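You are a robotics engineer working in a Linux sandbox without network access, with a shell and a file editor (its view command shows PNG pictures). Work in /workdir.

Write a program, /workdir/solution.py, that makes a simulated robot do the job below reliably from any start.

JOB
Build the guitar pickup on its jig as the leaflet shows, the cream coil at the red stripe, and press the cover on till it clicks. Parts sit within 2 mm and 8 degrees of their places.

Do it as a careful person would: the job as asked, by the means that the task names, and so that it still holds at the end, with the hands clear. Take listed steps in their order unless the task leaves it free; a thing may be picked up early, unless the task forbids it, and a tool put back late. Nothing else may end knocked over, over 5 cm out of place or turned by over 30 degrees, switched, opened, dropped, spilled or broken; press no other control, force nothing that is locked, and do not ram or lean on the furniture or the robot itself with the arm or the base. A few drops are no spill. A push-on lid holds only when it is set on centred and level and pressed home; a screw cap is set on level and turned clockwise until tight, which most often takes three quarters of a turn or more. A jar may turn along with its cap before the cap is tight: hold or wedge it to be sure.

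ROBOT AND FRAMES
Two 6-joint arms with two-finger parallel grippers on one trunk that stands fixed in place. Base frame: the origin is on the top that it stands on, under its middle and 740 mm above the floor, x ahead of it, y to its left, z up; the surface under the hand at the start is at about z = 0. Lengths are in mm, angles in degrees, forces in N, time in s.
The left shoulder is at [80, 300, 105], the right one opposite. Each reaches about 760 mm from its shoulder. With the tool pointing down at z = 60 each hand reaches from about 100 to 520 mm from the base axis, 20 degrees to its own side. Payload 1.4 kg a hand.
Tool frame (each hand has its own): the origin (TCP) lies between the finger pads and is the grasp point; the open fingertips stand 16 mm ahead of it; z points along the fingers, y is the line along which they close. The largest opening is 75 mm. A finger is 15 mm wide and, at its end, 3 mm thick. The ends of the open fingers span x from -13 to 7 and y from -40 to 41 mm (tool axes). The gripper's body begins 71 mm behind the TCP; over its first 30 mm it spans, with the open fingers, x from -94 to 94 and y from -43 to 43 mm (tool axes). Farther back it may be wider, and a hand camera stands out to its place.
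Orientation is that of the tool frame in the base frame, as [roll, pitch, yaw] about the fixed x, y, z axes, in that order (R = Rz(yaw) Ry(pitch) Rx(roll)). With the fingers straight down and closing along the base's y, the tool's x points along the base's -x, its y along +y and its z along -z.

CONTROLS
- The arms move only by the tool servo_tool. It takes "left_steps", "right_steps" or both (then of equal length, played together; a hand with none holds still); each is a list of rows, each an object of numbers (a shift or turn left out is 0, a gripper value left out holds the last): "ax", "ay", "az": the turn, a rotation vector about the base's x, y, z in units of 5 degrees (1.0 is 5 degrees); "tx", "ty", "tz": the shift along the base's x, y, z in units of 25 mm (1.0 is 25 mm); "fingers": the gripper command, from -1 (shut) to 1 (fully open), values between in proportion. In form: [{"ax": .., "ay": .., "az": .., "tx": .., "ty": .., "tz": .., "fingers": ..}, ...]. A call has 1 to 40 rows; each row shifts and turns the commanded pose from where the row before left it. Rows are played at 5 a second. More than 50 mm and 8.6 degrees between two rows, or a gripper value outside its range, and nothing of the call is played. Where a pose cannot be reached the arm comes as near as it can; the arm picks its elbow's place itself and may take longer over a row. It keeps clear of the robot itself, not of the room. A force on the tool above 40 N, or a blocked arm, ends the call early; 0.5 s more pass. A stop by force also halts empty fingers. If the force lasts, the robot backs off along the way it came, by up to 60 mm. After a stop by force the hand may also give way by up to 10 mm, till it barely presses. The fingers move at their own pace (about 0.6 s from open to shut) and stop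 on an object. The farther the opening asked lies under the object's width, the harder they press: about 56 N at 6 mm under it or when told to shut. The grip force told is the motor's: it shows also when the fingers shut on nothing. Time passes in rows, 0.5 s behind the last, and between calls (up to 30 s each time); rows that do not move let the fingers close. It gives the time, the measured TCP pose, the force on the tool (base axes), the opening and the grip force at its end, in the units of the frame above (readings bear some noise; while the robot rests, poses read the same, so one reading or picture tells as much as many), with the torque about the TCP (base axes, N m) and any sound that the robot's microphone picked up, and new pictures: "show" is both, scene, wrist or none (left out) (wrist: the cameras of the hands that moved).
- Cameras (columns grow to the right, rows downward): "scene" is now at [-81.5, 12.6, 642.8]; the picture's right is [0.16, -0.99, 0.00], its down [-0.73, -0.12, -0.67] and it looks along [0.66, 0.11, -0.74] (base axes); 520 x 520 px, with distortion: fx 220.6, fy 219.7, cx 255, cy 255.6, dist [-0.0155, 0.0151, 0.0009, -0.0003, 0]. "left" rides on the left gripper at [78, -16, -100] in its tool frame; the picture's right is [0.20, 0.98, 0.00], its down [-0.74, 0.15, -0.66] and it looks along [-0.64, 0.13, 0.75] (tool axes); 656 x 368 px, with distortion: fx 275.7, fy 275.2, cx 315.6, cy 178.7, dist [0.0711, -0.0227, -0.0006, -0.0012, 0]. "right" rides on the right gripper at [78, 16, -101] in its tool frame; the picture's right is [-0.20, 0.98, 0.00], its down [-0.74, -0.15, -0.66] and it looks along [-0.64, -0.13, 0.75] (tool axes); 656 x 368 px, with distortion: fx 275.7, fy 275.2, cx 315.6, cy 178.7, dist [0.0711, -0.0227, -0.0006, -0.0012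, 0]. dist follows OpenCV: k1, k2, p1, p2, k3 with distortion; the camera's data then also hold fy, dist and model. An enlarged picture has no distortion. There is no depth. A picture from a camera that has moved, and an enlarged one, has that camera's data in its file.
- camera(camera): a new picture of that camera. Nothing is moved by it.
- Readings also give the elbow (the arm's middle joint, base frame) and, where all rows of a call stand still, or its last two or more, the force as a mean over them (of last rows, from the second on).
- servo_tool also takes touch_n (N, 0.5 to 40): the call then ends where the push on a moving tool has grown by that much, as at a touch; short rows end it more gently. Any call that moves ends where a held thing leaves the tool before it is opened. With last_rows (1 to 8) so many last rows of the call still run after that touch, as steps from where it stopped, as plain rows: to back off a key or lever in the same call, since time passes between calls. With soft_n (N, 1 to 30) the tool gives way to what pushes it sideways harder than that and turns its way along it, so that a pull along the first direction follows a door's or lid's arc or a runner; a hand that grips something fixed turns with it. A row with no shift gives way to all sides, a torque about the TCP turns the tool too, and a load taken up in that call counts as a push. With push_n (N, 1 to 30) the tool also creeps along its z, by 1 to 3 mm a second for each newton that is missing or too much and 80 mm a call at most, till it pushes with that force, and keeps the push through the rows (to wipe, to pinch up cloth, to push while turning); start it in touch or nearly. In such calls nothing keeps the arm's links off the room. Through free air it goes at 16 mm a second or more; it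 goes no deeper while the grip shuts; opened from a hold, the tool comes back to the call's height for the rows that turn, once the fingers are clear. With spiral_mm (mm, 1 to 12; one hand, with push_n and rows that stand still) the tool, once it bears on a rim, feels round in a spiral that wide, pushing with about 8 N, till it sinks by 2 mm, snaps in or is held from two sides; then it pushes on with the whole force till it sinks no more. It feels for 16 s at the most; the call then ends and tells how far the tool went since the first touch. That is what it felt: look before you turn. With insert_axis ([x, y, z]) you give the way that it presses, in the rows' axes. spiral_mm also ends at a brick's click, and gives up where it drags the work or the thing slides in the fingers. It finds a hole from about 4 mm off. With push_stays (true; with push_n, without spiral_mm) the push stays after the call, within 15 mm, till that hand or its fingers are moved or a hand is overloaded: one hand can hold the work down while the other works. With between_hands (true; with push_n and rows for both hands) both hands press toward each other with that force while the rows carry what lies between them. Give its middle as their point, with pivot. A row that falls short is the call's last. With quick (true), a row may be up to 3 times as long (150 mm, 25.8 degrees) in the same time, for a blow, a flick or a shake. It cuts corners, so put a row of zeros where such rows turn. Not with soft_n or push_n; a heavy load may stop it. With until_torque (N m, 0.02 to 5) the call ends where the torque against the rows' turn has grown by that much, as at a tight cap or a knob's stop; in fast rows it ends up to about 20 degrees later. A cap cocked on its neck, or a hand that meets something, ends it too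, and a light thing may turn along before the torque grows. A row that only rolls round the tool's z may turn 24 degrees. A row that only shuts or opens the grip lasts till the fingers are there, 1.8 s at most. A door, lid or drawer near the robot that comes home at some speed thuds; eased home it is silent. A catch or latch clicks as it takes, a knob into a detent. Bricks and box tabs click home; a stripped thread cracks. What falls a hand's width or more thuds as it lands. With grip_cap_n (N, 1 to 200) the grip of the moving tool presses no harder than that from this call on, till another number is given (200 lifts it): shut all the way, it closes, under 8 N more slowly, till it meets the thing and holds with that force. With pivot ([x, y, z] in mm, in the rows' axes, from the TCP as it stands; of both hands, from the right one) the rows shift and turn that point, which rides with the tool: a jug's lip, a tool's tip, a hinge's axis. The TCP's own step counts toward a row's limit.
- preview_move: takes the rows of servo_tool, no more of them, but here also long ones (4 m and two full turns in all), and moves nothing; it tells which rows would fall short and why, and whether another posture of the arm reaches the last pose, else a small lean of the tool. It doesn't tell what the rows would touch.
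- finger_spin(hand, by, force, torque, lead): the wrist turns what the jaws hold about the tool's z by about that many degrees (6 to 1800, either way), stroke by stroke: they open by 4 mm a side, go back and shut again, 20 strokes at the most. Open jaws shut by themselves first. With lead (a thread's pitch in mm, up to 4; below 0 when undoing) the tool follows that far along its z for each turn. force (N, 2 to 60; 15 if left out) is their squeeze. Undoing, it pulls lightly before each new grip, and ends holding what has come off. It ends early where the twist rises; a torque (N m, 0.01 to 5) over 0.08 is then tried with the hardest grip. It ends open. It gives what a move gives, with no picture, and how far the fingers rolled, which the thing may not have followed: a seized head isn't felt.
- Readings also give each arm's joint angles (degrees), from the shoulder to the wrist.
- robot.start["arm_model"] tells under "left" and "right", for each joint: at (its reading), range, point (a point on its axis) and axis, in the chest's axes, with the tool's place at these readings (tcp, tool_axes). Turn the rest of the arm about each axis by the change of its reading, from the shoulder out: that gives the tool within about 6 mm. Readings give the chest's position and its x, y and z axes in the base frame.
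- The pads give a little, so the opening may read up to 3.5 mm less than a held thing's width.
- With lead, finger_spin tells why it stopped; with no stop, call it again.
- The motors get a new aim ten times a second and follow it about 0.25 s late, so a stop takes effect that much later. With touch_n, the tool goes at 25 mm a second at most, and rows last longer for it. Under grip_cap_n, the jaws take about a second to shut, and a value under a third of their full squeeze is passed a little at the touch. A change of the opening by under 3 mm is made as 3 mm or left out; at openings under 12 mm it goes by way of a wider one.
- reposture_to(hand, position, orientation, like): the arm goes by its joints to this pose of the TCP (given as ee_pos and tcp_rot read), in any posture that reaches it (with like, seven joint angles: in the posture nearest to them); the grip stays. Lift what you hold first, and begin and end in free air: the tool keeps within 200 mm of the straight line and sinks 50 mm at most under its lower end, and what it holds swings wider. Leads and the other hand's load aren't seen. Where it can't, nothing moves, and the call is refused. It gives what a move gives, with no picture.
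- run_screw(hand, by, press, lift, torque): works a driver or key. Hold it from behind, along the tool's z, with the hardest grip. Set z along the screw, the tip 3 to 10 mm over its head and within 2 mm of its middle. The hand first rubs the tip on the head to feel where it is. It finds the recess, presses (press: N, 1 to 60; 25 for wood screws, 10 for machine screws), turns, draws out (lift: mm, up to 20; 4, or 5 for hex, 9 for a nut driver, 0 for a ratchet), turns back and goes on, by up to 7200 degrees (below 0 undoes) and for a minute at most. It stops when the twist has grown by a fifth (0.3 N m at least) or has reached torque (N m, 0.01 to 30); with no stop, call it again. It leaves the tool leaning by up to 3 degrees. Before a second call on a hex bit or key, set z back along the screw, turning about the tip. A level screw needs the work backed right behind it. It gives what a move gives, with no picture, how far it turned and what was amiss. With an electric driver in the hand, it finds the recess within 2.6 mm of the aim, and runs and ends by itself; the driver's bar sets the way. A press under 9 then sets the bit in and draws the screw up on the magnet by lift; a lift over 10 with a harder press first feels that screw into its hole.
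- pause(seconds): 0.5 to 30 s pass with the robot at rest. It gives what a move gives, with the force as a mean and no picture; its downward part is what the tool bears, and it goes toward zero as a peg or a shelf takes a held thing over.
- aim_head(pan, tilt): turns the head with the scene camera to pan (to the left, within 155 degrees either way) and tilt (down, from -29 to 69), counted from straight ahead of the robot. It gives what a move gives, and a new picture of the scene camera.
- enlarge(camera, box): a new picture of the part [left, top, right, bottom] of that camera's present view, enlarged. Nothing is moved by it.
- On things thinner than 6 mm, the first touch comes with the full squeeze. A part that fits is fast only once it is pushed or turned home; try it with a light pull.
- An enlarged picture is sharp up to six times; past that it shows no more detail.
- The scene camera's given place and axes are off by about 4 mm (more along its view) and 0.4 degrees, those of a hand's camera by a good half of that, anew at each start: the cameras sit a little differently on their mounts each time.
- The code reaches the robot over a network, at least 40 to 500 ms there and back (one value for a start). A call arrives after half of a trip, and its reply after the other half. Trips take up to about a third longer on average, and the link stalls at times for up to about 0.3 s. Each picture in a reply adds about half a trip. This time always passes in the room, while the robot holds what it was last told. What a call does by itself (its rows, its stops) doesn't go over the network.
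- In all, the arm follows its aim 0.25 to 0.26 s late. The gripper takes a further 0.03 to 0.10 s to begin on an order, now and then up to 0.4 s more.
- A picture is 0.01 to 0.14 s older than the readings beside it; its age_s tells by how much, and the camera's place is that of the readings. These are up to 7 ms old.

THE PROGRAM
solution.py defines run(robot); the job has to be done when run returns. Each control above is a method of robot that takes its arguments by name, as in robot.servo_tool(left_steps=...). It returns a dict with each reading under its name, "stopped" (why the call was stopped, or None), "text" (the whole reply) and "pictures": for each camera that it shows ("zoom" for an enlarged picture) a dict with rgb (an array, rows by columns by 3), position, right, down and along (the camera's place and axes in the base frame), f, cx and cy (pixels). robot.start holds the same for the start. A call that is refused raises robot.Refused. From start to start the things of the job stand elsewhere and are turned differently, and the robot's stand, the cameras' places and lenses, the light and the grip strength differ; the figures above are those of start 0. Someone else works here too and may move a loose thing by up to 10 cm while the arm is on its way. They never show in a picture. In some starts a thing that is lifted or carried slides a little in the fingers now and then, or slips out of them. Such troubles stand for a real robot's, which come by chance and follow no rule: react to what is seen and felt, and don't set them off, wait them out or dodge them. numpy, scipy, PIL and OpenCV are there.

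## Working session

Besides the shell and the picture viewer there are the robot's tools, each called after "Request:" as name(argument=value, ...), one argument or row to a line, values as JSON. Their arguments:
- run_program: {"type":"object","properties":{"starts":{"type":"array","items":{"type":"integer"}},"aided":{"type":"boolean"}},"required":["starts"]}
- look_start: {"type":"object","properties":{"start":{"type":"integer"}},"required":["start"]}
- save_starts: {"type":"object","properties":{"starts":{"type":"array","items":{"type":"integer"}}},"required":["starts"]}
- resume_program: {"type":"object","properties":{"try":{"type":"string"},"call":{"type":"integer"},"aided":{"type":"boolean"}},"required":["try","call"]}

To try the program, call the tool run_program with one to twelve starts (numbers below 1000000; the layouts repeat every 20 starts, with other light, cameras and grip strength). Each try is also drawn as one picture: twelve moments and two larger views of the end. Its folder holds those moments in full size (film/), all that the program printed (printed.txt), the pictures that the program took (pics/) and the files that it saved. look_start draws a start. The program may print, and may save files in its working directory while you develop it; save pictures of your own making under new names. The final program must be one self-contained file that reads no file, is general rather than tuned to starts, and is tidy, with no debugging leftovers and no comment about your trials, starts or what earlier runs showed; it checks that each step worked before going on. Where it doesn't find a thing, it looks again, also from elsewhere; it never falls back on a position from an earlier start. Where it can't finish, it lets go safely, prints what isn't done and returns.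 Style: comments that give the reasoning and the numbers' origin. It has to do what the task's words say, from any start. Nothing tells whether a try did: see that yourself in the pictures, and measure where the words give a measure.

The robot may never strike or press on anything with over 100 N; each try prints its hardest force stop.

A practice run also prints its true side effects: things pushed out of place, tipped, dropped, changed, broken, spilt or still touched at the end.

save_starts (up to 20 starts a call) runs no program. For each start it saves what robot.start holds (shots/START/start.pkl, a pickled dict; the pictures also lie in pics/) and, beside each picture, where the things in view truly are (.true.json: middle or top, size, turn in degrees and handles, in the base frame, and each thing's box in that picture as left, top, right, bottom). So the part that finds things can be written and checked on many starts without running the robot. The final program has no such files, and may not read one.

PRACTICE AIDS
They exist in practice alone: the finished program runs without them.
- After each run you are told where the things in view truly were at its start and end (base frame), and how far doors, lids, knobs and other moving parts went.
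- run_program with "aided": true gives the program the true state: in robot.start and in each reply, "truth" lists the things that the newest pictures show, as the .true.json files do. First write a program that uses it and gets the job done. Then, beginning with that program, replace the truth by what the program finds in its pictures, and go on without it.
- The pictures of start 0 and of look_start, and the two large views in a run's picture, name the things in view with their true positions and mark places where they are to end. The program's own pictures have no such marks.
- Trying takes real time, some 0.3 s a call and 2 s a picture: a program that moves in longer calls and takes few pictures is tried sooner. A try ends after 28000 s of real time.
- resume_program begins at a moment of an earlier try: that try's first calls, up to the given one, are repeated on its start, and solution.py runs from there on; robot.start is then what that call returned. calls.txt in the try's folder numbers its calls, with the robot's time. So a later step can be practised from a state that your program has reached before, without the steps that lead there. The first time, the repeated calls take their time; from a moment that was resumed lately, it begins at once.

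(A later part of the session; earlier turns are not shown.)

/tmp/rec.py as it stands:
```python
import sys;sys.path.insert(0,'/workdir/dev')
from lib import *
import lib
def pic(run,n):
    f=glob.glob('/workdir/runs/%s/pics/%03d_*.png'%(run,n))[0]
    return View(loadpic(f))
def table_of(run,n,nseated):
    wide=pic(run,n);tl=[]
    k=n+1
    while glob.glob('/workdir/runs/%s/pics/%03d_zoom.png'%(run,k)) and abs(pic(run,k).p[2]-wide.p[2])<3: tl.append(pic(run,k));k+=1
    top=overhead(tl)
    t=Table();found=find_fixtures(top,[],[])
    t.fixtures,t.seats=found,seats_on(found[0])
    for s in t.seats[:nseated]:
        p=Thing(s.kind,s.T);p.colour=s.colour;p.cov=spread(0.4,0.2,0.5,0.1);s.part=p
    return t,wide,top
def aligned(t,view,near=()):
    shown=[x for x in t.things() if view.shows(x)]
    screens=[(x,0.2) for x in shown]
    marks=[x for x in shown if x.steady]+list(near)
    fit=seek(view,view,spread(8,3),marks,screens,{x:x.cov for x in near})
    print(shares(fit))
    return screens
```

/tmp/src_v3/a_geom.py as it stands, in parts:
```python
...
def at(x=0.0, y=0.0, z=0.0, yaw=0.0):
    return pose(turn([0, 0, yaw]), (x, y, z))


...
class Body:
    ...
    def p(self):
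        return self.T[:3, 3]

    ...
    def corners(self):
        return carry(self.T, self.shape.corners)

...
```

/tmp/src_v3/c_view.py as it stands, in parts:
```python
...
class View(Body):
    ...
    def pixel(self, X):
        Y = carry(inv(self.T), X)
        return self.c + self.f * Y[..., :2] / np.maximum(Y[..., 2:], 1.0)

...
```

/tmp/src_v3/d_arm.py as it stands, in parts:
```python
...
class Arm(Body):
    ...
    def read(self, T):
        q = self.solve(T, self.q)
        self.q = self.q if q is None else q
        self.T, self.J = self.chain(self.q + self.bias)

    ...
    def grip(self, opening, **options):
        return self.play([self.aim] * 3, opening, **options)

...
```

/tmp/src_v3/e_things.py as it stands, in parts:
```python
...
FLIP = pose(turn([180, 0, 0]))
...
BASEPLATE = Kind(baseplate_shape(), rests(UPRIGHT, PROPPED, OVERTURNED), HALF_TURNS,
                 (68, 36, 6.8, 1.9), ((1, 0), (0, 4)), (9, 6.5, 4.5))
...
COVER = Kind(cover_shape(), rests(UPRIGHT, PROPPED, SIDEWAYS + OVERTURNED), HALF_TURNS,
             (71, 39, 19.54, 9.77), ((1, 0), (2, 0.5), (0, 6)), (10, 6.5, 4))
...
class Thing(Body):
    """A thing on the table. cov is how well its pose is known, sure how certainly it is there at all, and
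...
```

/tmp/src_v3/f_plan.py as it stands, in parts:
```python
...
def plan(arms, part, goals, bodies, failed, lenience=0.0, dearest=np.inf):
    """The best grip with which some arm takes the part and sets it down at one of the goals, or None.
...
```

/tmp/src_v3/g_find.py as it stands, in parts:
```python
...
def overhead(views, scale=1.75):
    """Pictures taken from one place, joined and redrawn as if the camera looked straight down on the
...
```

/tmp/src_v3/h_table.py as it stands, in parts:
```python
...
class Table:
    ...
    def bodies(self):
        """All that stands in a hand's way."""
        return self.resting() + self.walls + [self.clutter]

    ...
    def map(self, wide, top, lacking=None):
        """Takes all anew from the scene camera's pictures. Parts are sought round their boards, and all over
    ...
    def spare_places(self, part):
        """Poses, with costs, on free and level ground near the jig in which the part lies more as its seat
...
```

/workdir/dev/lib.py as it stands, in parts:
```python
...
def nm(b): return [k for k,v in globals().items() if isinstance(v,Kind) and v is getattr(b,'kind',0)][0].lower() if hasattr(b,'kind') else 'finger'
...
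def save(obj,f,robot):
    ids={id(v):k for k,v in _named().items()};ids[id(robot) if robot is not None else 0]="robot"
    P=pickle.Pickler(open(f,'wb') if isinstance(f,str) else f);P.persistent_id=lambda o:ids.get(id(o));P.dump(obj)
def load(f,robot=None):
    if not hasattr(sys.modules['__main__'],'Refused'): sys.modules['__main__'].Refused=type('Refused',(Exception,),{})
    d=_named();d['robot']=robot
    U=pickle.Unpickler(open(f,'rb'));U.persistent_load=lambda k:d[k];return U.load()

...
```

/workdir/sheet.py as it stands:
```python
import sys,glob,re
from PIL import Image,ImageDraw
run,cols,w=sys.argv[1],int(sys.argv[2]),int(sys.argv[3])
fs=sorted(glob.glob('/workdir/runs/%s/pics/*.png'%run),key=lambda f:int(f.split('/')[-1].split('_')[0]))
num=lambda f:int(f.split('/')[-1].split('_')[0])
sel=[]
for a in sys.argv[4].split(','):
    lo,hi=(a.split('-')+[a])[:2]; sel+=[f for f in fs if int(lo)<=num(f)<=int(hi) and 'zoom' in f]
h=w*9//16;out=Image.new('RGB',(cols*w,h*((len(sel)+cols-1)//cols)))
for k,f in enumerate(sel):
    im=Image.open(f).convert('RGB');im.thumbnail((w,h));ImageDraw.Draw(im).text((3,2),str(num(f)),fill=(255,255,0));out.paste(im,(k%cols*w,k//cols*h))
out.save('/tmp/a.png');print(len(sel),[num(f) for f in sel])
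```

View /tmp/a.png

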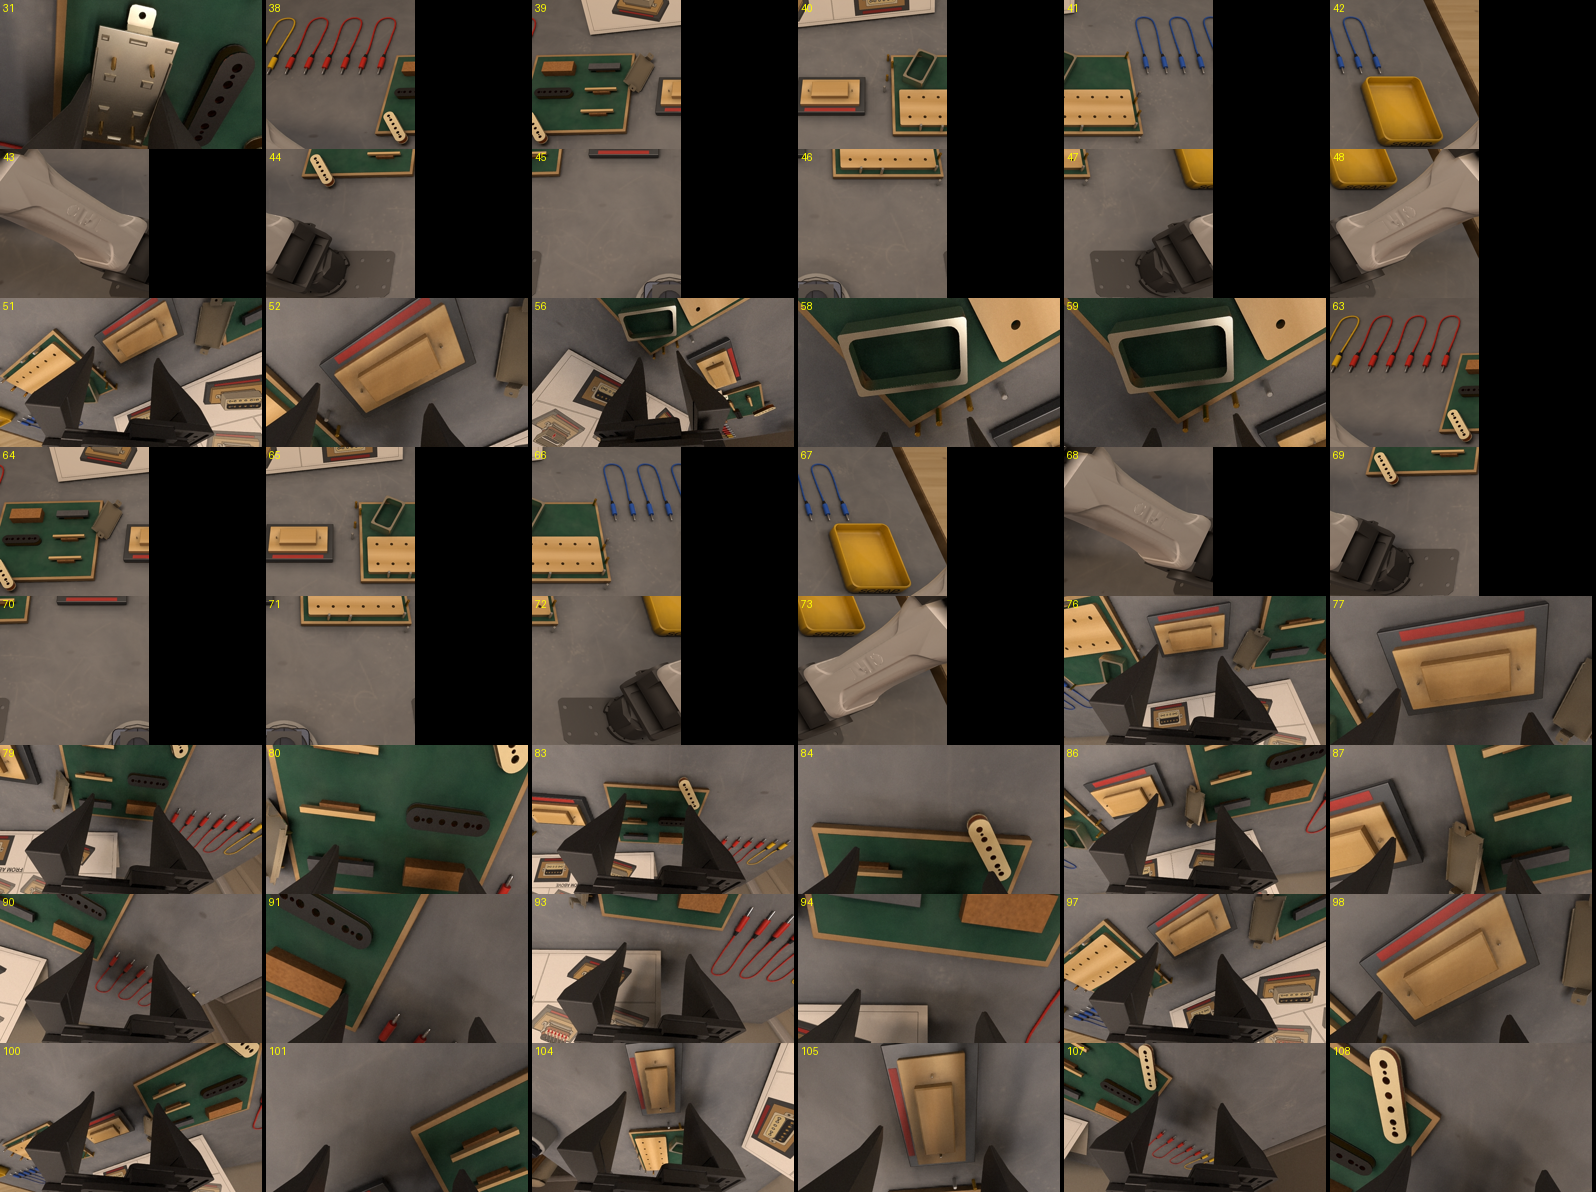

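View /tmp/b.png

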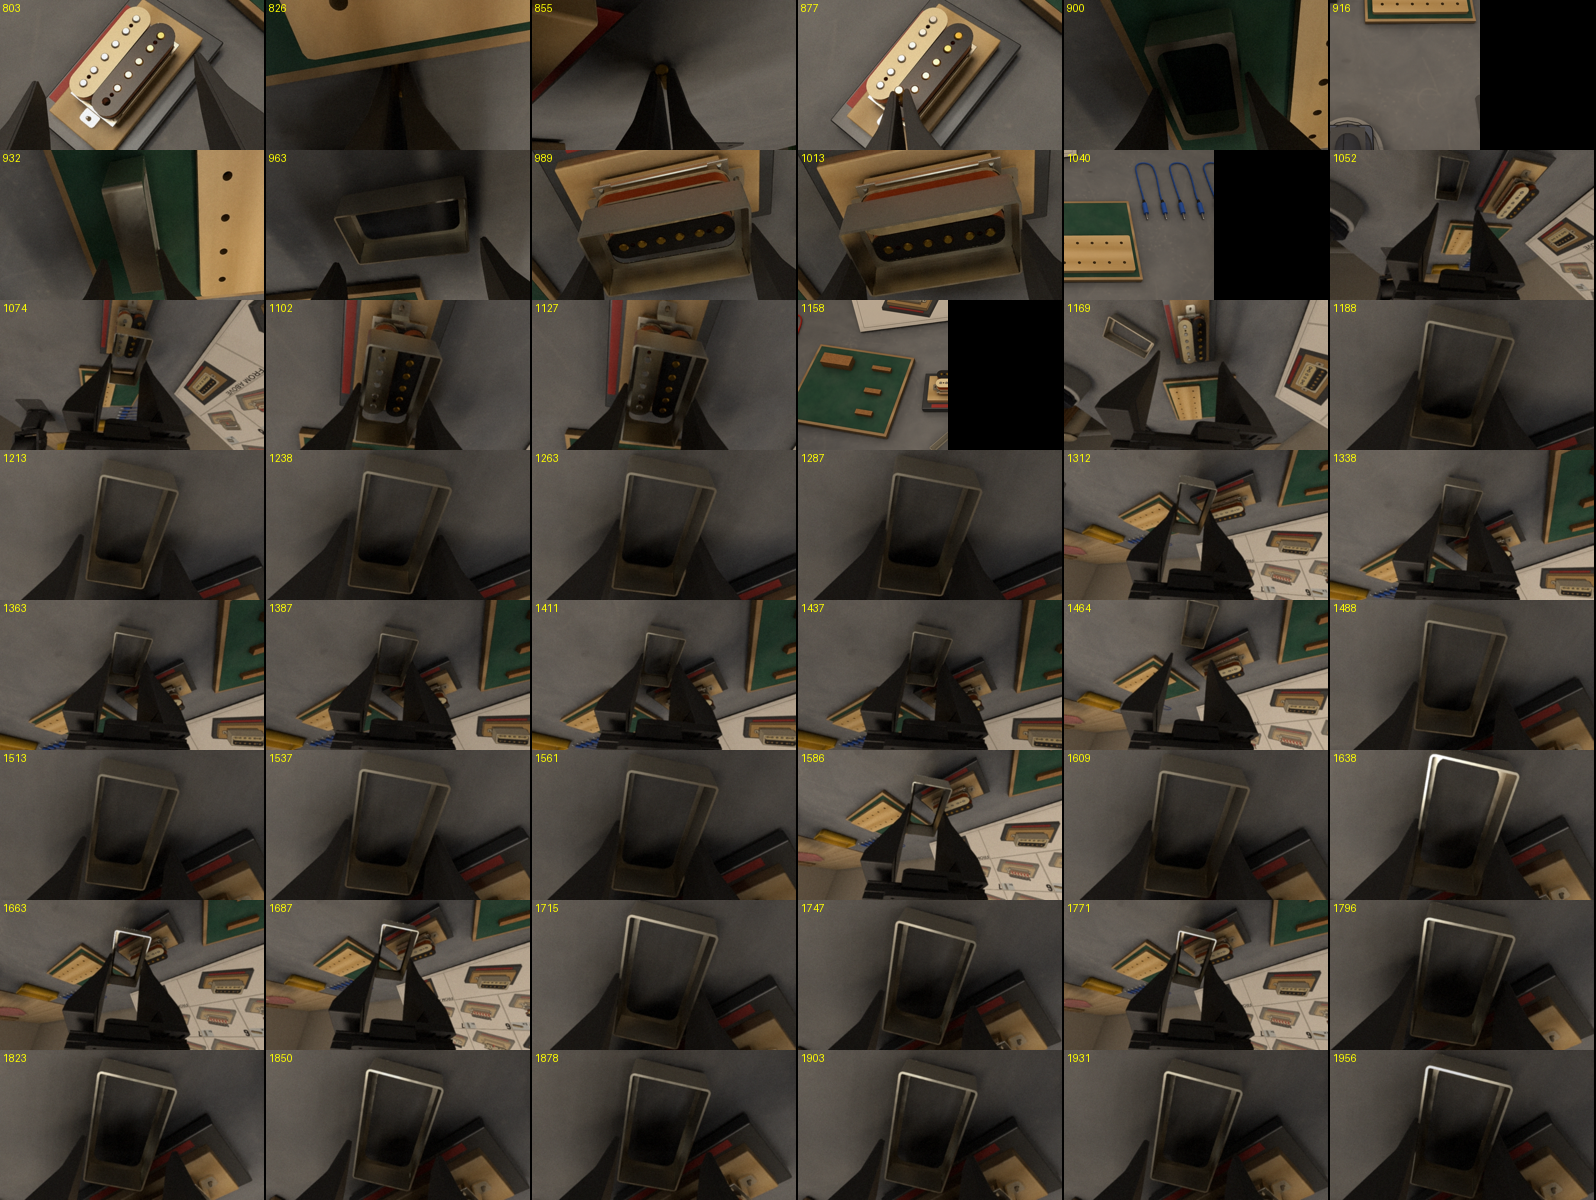

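```bash
cd /workdir/dev; sed -n '/^def repeats/,/^$/p;/^def best_place/,$p' src/f_plan.py; cat > /tmp/t20.py <<'EOF'
import os;os.environ['NOSNAP']='1'
exec(open('/tmp/rec.py').read())
job=load(sorted(glob.glob('/workdir/runs/038*/o/000_survey.pkl'))[0])[0]
t=load('/tmp/t103.pkl') if 0 else load('/tmp/t105.pkl');job.table=t
kind={'c':COVER,'b':BASEPLATE}[sys.argv[1]]
p0=Thing(kind,at(200,0,20,-90)@FLIP);t.loose=[p0]
spots={tuple(g[:2,3]) for g,c in t.spare_places(p0)};print(spots,t.fixtures[0].p)
for spot in sorted(spots)[:2]:
  for yaw in (-90,-45):
    T=at(*spot,0,yaw)@FLIP;T[2,3]=-(kind.shape.corners@T[2,:3]).min();p0.T=T;p0.checked=True
    G=t.spare_places(p0)
    for name,goals in (('side',[(g,c) for g,c in G if g[2,2]>-0.5]),):
        t0=time.time();grip=plan(job.arms,p0,goals,t.bodies(),(),0)
        print(spot,yaw,name,grip and (grip.arm.hand,round(grip.cost,1),round(grip.total,1),grip.width,(p0.T@grip.link)[:3,1:3].T.ravel().round(2)),round(time.time()-t0,1),flush=True)
EOF
(timeout 50 python3 /tmp/t20.py c > /tmp/c.txt 2>&1 &  timeout 50 python3 /tmp/t20.py b > /tmp/b.txt 2>&1; wait); cat /tmp/c.txt /tmp/b.txt
```

```text
def best_place(arm, kind, link, width, goals, bodies, lenience=0.0):
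    """(cost, goal, the goal's like pose) of the best way to set down a part that the tool holds at link."""
    best = None
    for goal, extra in goals:
        if best and best[0] <= extra + 0.3:
            break
        for alike in kind.alike:
            T = goal @ alike @ link
            cost = pose_cost(arm, T, width + 3, bodies, lenience) if T[2, 2] < -0.45 else None
            if cost is not None:
                # A camera that looks along the table can't tell how far off things are.
                cost += extra + angle(T[:3, 2], -EZ) / 30 + 6 * soft(angle(T[:3, :3] @ SIGHT, -EZ), 65, 80)
                if best is None or cost < best[0]:
                    best = cost, goal, alike
    return best


def repeats(T, poses):
def repeats(T, poses):
    """How many of the poses are much like T."""
    """How many of the poses are much like T."""
    return sum(norm(d[:3]) < 8 and norm(d[3:]) < 20 for d in (offset(T, other) for other in poses))
    return sum(norm(d[:3]) < 8 and norm(d[3:]) < 20 for d in (offset(T, other) for other in poses))



def plan(arms, part, goals, bodies, failed, lenience=0.0, dearest=np.inf):
    """The best grip with which some arm takes the part and sets it down at one of the goals, or None.

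    goals are (pose, cost), the cheapest first. Grips like the failed poses of the tool cost more.
    With lenience, the hand may come so many mm closer to things than is safe, and may rake."""
    best, least, good = None, np.inf, 0
    others = [body for body in bodies if body is not part]
    arms = [arm for arm in arms if norm((part.p - arm.points[BASE])[:2]) < 620]
    rakes = rakes_of(part) if lenience else []
    for grip in sorted(grips_of(part) + rakes, key=lambda grip: grip.cost):
        if grip.cost > min(least, dearest) or good >= 10:
            break
        if not any((goal @ alike @ grip.link)[2, 2] < -0.45 for goal, _ in goals for alike in part.kind.alike[:4]):
            continue
        T = part.T @ grip.link
        again = repeats(T, failed)
        for arm in arms:
            cost = pose_cost(arm, T, grip.opening, others + [part], lenience)
            if cost is None or (cost := cost + grip.cost + 2 * again ** 2) >= least:
                continue
            if grip in rakes and not sweeps_clear(part, grip, others):
                continue
            if part.kind is POLE and not lies_flat(part.T):   # a leaning pole falls at the lightest touch
                cost += 3 * (pose_cost(arm, T, grip.opening, others + [part], -2) is None)
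            place = best_place(arm, part.kind, grip.link, grip.width, goals, others, lenience)
            if place:
                good += not again
                if cost + place[0] < least:
                    best, least = grip, cost + place[0]
                    grip.arm, grip.lenience, grip.total = arm, lenience, least
    return best
{(np.float64(230.0), np.float64(250.0)), (np.float64(170.0), np.float64(240.0)), (np.float64(350.0), np.float64(-120.0))} [ 248.32 -120.     -0.  ]
(np.float64(170.0), np.float64(240.0)) -90 side None 2.5
(np.float64(170.0), np.float64(240.0)) -45 side None 3.4
(np.float64(230.0), np.float64(250.0)) -90 side None 2.6
(np.float64(230.0), np.float64(250.0)) -45 side ('left', 13.1, np.float64(24.3), np.float64(71.0), array([-0.71,  0.71,  0.  ,  0.45,  0.45, -0.77])) 6.4
{(np.float64(240.0), np.float64(260.0)), (np.float64(350.0), np.float64(-120.0)), (np.float64(180.0), np.float64(250.0))} [ 248.32 -120.     -0.  ]
(np.float64(180.0), np.float64(250.0)) -90 side None 1.1
(np.float64(180.0), np.float64(250.0)) -45 side None 1.1
(np.float64(240.0), np.float64(260.0)) -90 side None 1.0
(np.float64(240.0), np.float64(260.0)) -45 side None 1.2
```

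```bash
cd /workdir; python3 sheet.py 041_start113 5 320 900-906,920-966; cd dev; cat > /tmp/t21.py <<'EOF'
import os;os.environ['NOSNAP']='1'
exec(open('/tmp/rec.py').read())
run='041_start113'
t,wide,top=table_of(run,907,18)
os.environ['V']='1';lib.log=lambda *a:print(*a) if a[0].strip()=='' and float(a[-1])>0.45 else 0
t.map(wide,top);print([(nm(p),p.p,p.T[2,:3],p.T[:3,2],p.sure) for p in t.loose])
save(t,'/tmp/t113.pkl',None)
EOF
timeout 40 python3 /tmp/t21.py
```

```text
21 [900, 902, 920, 921, 923, 924, 927, 928, 930, 932, 934, 936, 942, 944, 947, 952, 954, 959, 960, 963, 965]
      [ 346.75 -120.34   31.51] [-0.  1.  0.] 0.77 0.73 0.83 True 0.70
      [ 346.64 -120.28   31.52] [ 0. -1.  0.] 0.92 0.80 0.88 True 0.81
[('cover', array([ 346.64, -120.28,   31.52]), array([ 0., -1.,  0.]), array([-1.  , -0.02,  0.  ]), np.float64(0.8057131214618354))]
```

View /tmp/a.png

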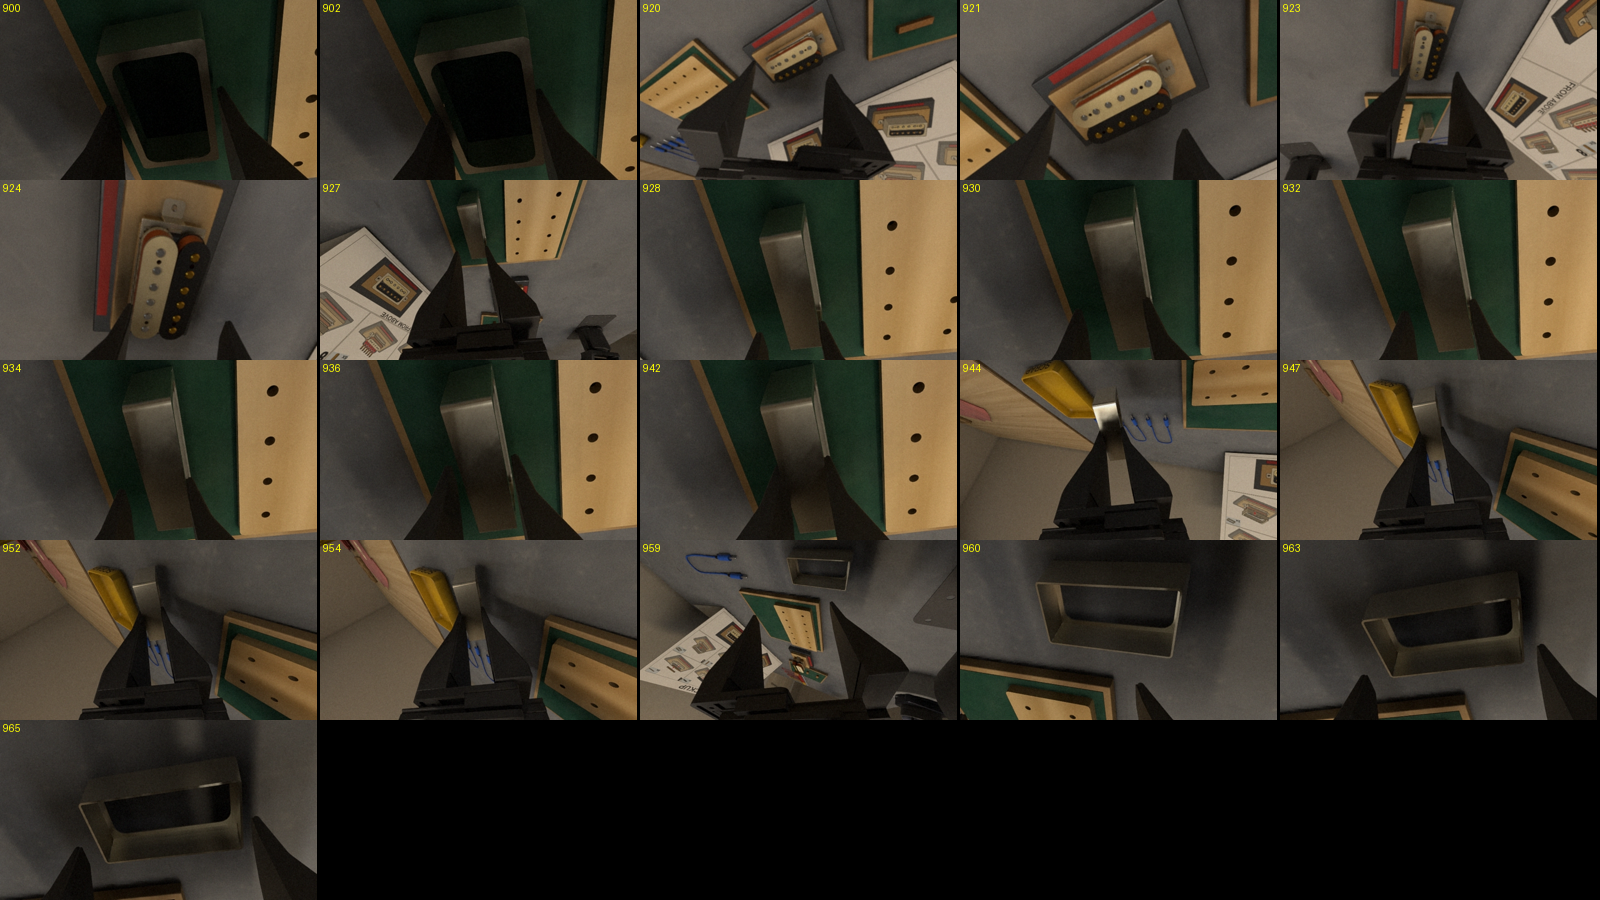

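```bash
cd /workdir/dev; cat > /tmp/t22.py <<'EOF'
import os;os.environ['NOSNAP']='1'
exec(open('/tmp/rec.py').read())
run='041_start113'
t=load('/tmp/t113.pkl');c=t.loose[0]
tl=[pic(run,k) for k in range(908,919)];top=overhead(tl)
u,w=(top.pixel(c.p)).astype(int)
ims=[cv2.resize((255*(top.rgb[w-70:w+70,u-90:u+90]/255.)**.6).astype(np.uint8),(720,560),interpolation=cv2.INTER_CUBIC)]
v=pic(run,928);ims.append(cv2.resize((255*(v.rgb/255.)**.6).astype(np.uint8),(996,560)))
print([ (k,pic(run,k).T[:3,:3].T.round(2).tolist(),pic(run,k).p) for k in (928,954)])
cv2.imwrite('/tmp/a.png',np.hstack(ims)[...,::-1])
EOF
timeout 40 python3 /tmp/t22.py; sed -n '/^def cover_shape/,/^$/p' src/b_parts.py
```

```text
[(928, [[-0.97, 0.24, -0.08], [0.1, 0.65, 0.75], [0.23, 0.72, -0.65]], array([ 310.4, -202.4,  181.8])), (954, [[0.28, 0.67, -0.68], [0.72, 0.33, 0.62], [0.64, -0.67, -0.39]], array([ 131.4, -177.7,  101.4]))]
def cover_shape():
    """A frame: its outline gives the edges, its four walls and its rim are the solids."""
    h = 9.77
    s = Shape(1.5).body(rect(71, 39, -h, 2.1), rect(71, 39, h, 2.1), solid=False)
    s.mark(rect(63, 32, h, 6, n=7))
    foot = rect(69, 37, -h)
    for a, b in zip(foot, np.roll(foot, -1, 0)):
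        s.line(a, b, *[cross(EZ, unit(b - a))] * 2, weight=0.5)
    for k in SIGNS:
        s.block(69, 1, -h, h, y=19 * k, weight=0).block(1, 37, -h, h, x=35 * k, weight=0)
        s.block(69, 3.5, h - 0.8, h, y=17.75 * k, weight=0).block(4, 37, h - 0.8, h, x=33.5 * k, weight=0)
    return s
```

View /tmp/a.png

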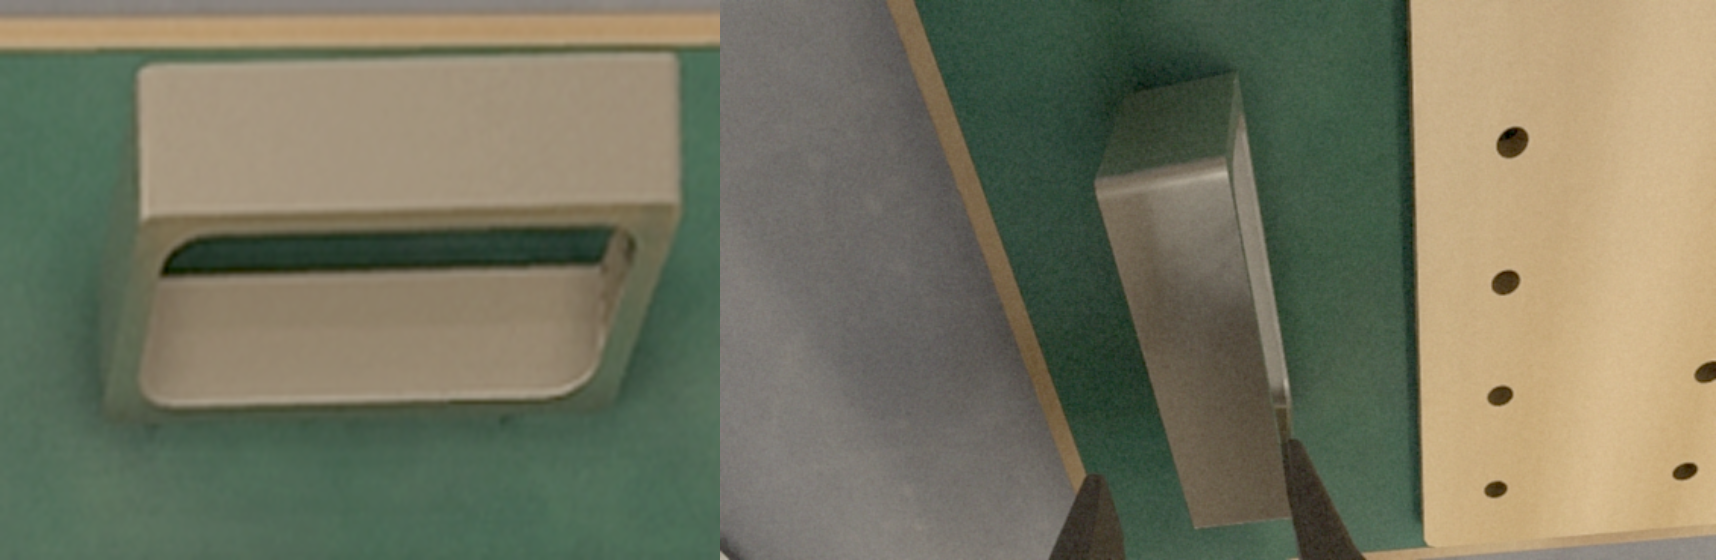

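```bash
cd /workdir; ls; cmp solution.py /tmp/solution_v3.py && echo same; wc -l solution.py; ls dev/src; wc -l dev/src/*
```

```text
dev
endpic.py
ev.sh
lg.sh
log.txt
ov.py
ov2.py
pics
runs
sheet.py
shots
solution.py
start0
tile.py
tp.sh
same
2560 solution.py
a_geom.py
b_parts.py
c_view.py
d_arm.py
e_things.py
f_plan.py
g_find.py
h_table.py
i_job.py
j_run.py
   231 dev/src/a_geom.py
   122 dev/src/b_parts.py
   367 dev/src/c_view.py
   262 dev/src/d_arm.py
   122 dev/src/e_things.py
   189 dev/src/f_plan.py
   427 dev/src/g_find.py
   152 dev/src/h_table.py
   714 dev/src/i_job.py
    11 dev/src/j_run.py
  2597 total
```

```bash
cd /workdir; nproc; grep -n "PATIENCE" -r dev/src; ls runs | tail -4; for r in $(ls -d runs/* | tail -3); do for d in $r/*/; do n=$(ls $d/pics 2>/dev/null | wc -l); echo "$d pics=$n first=$(ls -tr --time-style=+%T -l $d/pics | sed -n 2p | awk '{print $6}') last=$(ls -t --time-style=+%T -l $d/pics | sed -n 2p | awk '{print $6}') $(tail -1 $d/calls.txt | cut -c1-60)"; done; done
```

```text
2
dev/src/i_job.py:4:PATIENCE = 2700   # seconds after which the job is given up: three times what it takes
dev/src/i_job.py:699:            if seat.tries > 60 or max(arm.time for arm in self.arms) > PATIENCE:
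041_start114
041_start115
041_start116
041_start117
runs/041_start115/film/ pics=0 first= last= 
runs/041_start115/pics/ pics=0 first= last= 
runs/041_start116/film/ pics=0 first= last= 
runs/041_start116/pics/ pics=0 first= last= 
runs/041_start117/film/ pics=0 first= last= 
runs/041_start117/pics/ pics=0 first= last= ls: cannot access 'runs/041_start115/film//pics': No such file or directory
ls: cannot access 'runs/041_start115/film//pics': No such file or directory
tail: cannot open 'runs/041_start115/film//calls.txt' for reading: No such file or directory
ls: cannot access 'runs/041_start115/pics//pics': No such file or directory
ls: cannot access 'runs/041_start115/pics//pics': No such file or directory
tail: cannot open 'runs/041_start115/pics//calls.txt' for reading: No such file or directory
ls: cannot access 'runs/041_start116/film//pics': No such file or directory
ls: cannot access 'runs/041_start116/film//pics': No such file or directory
tail: cannot open 'runs/041_start116/film//calls.txt' for reading: No such file or directory
ls: cannot access 'runs/041_start116/pics//pics': No such file or directory
ls: cannot access 'runs/041_start116/pics//pics': No such file or directory
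tail: cannot open 'runs/041_start116/pics//calls.txt' for reading: No such file or directory
ls: cannot access 'runs/041_start117/film//pics': No such file or directory
ls: cannot access 'runs/041_start117/film//pics': No such file or directory
tail: cannot open 'runs/041_start117/film//calls.txt' for reading: No such file or directory
ls: cannot access 'runs/041_start117/pics//pics': No such file or directory
ls: cannot access 'runs/041_start117/pics//pics': No such file or directory
tail: cannot open 'runs/041_start117/pics//calls.txt' for reading: No such file or directory
```

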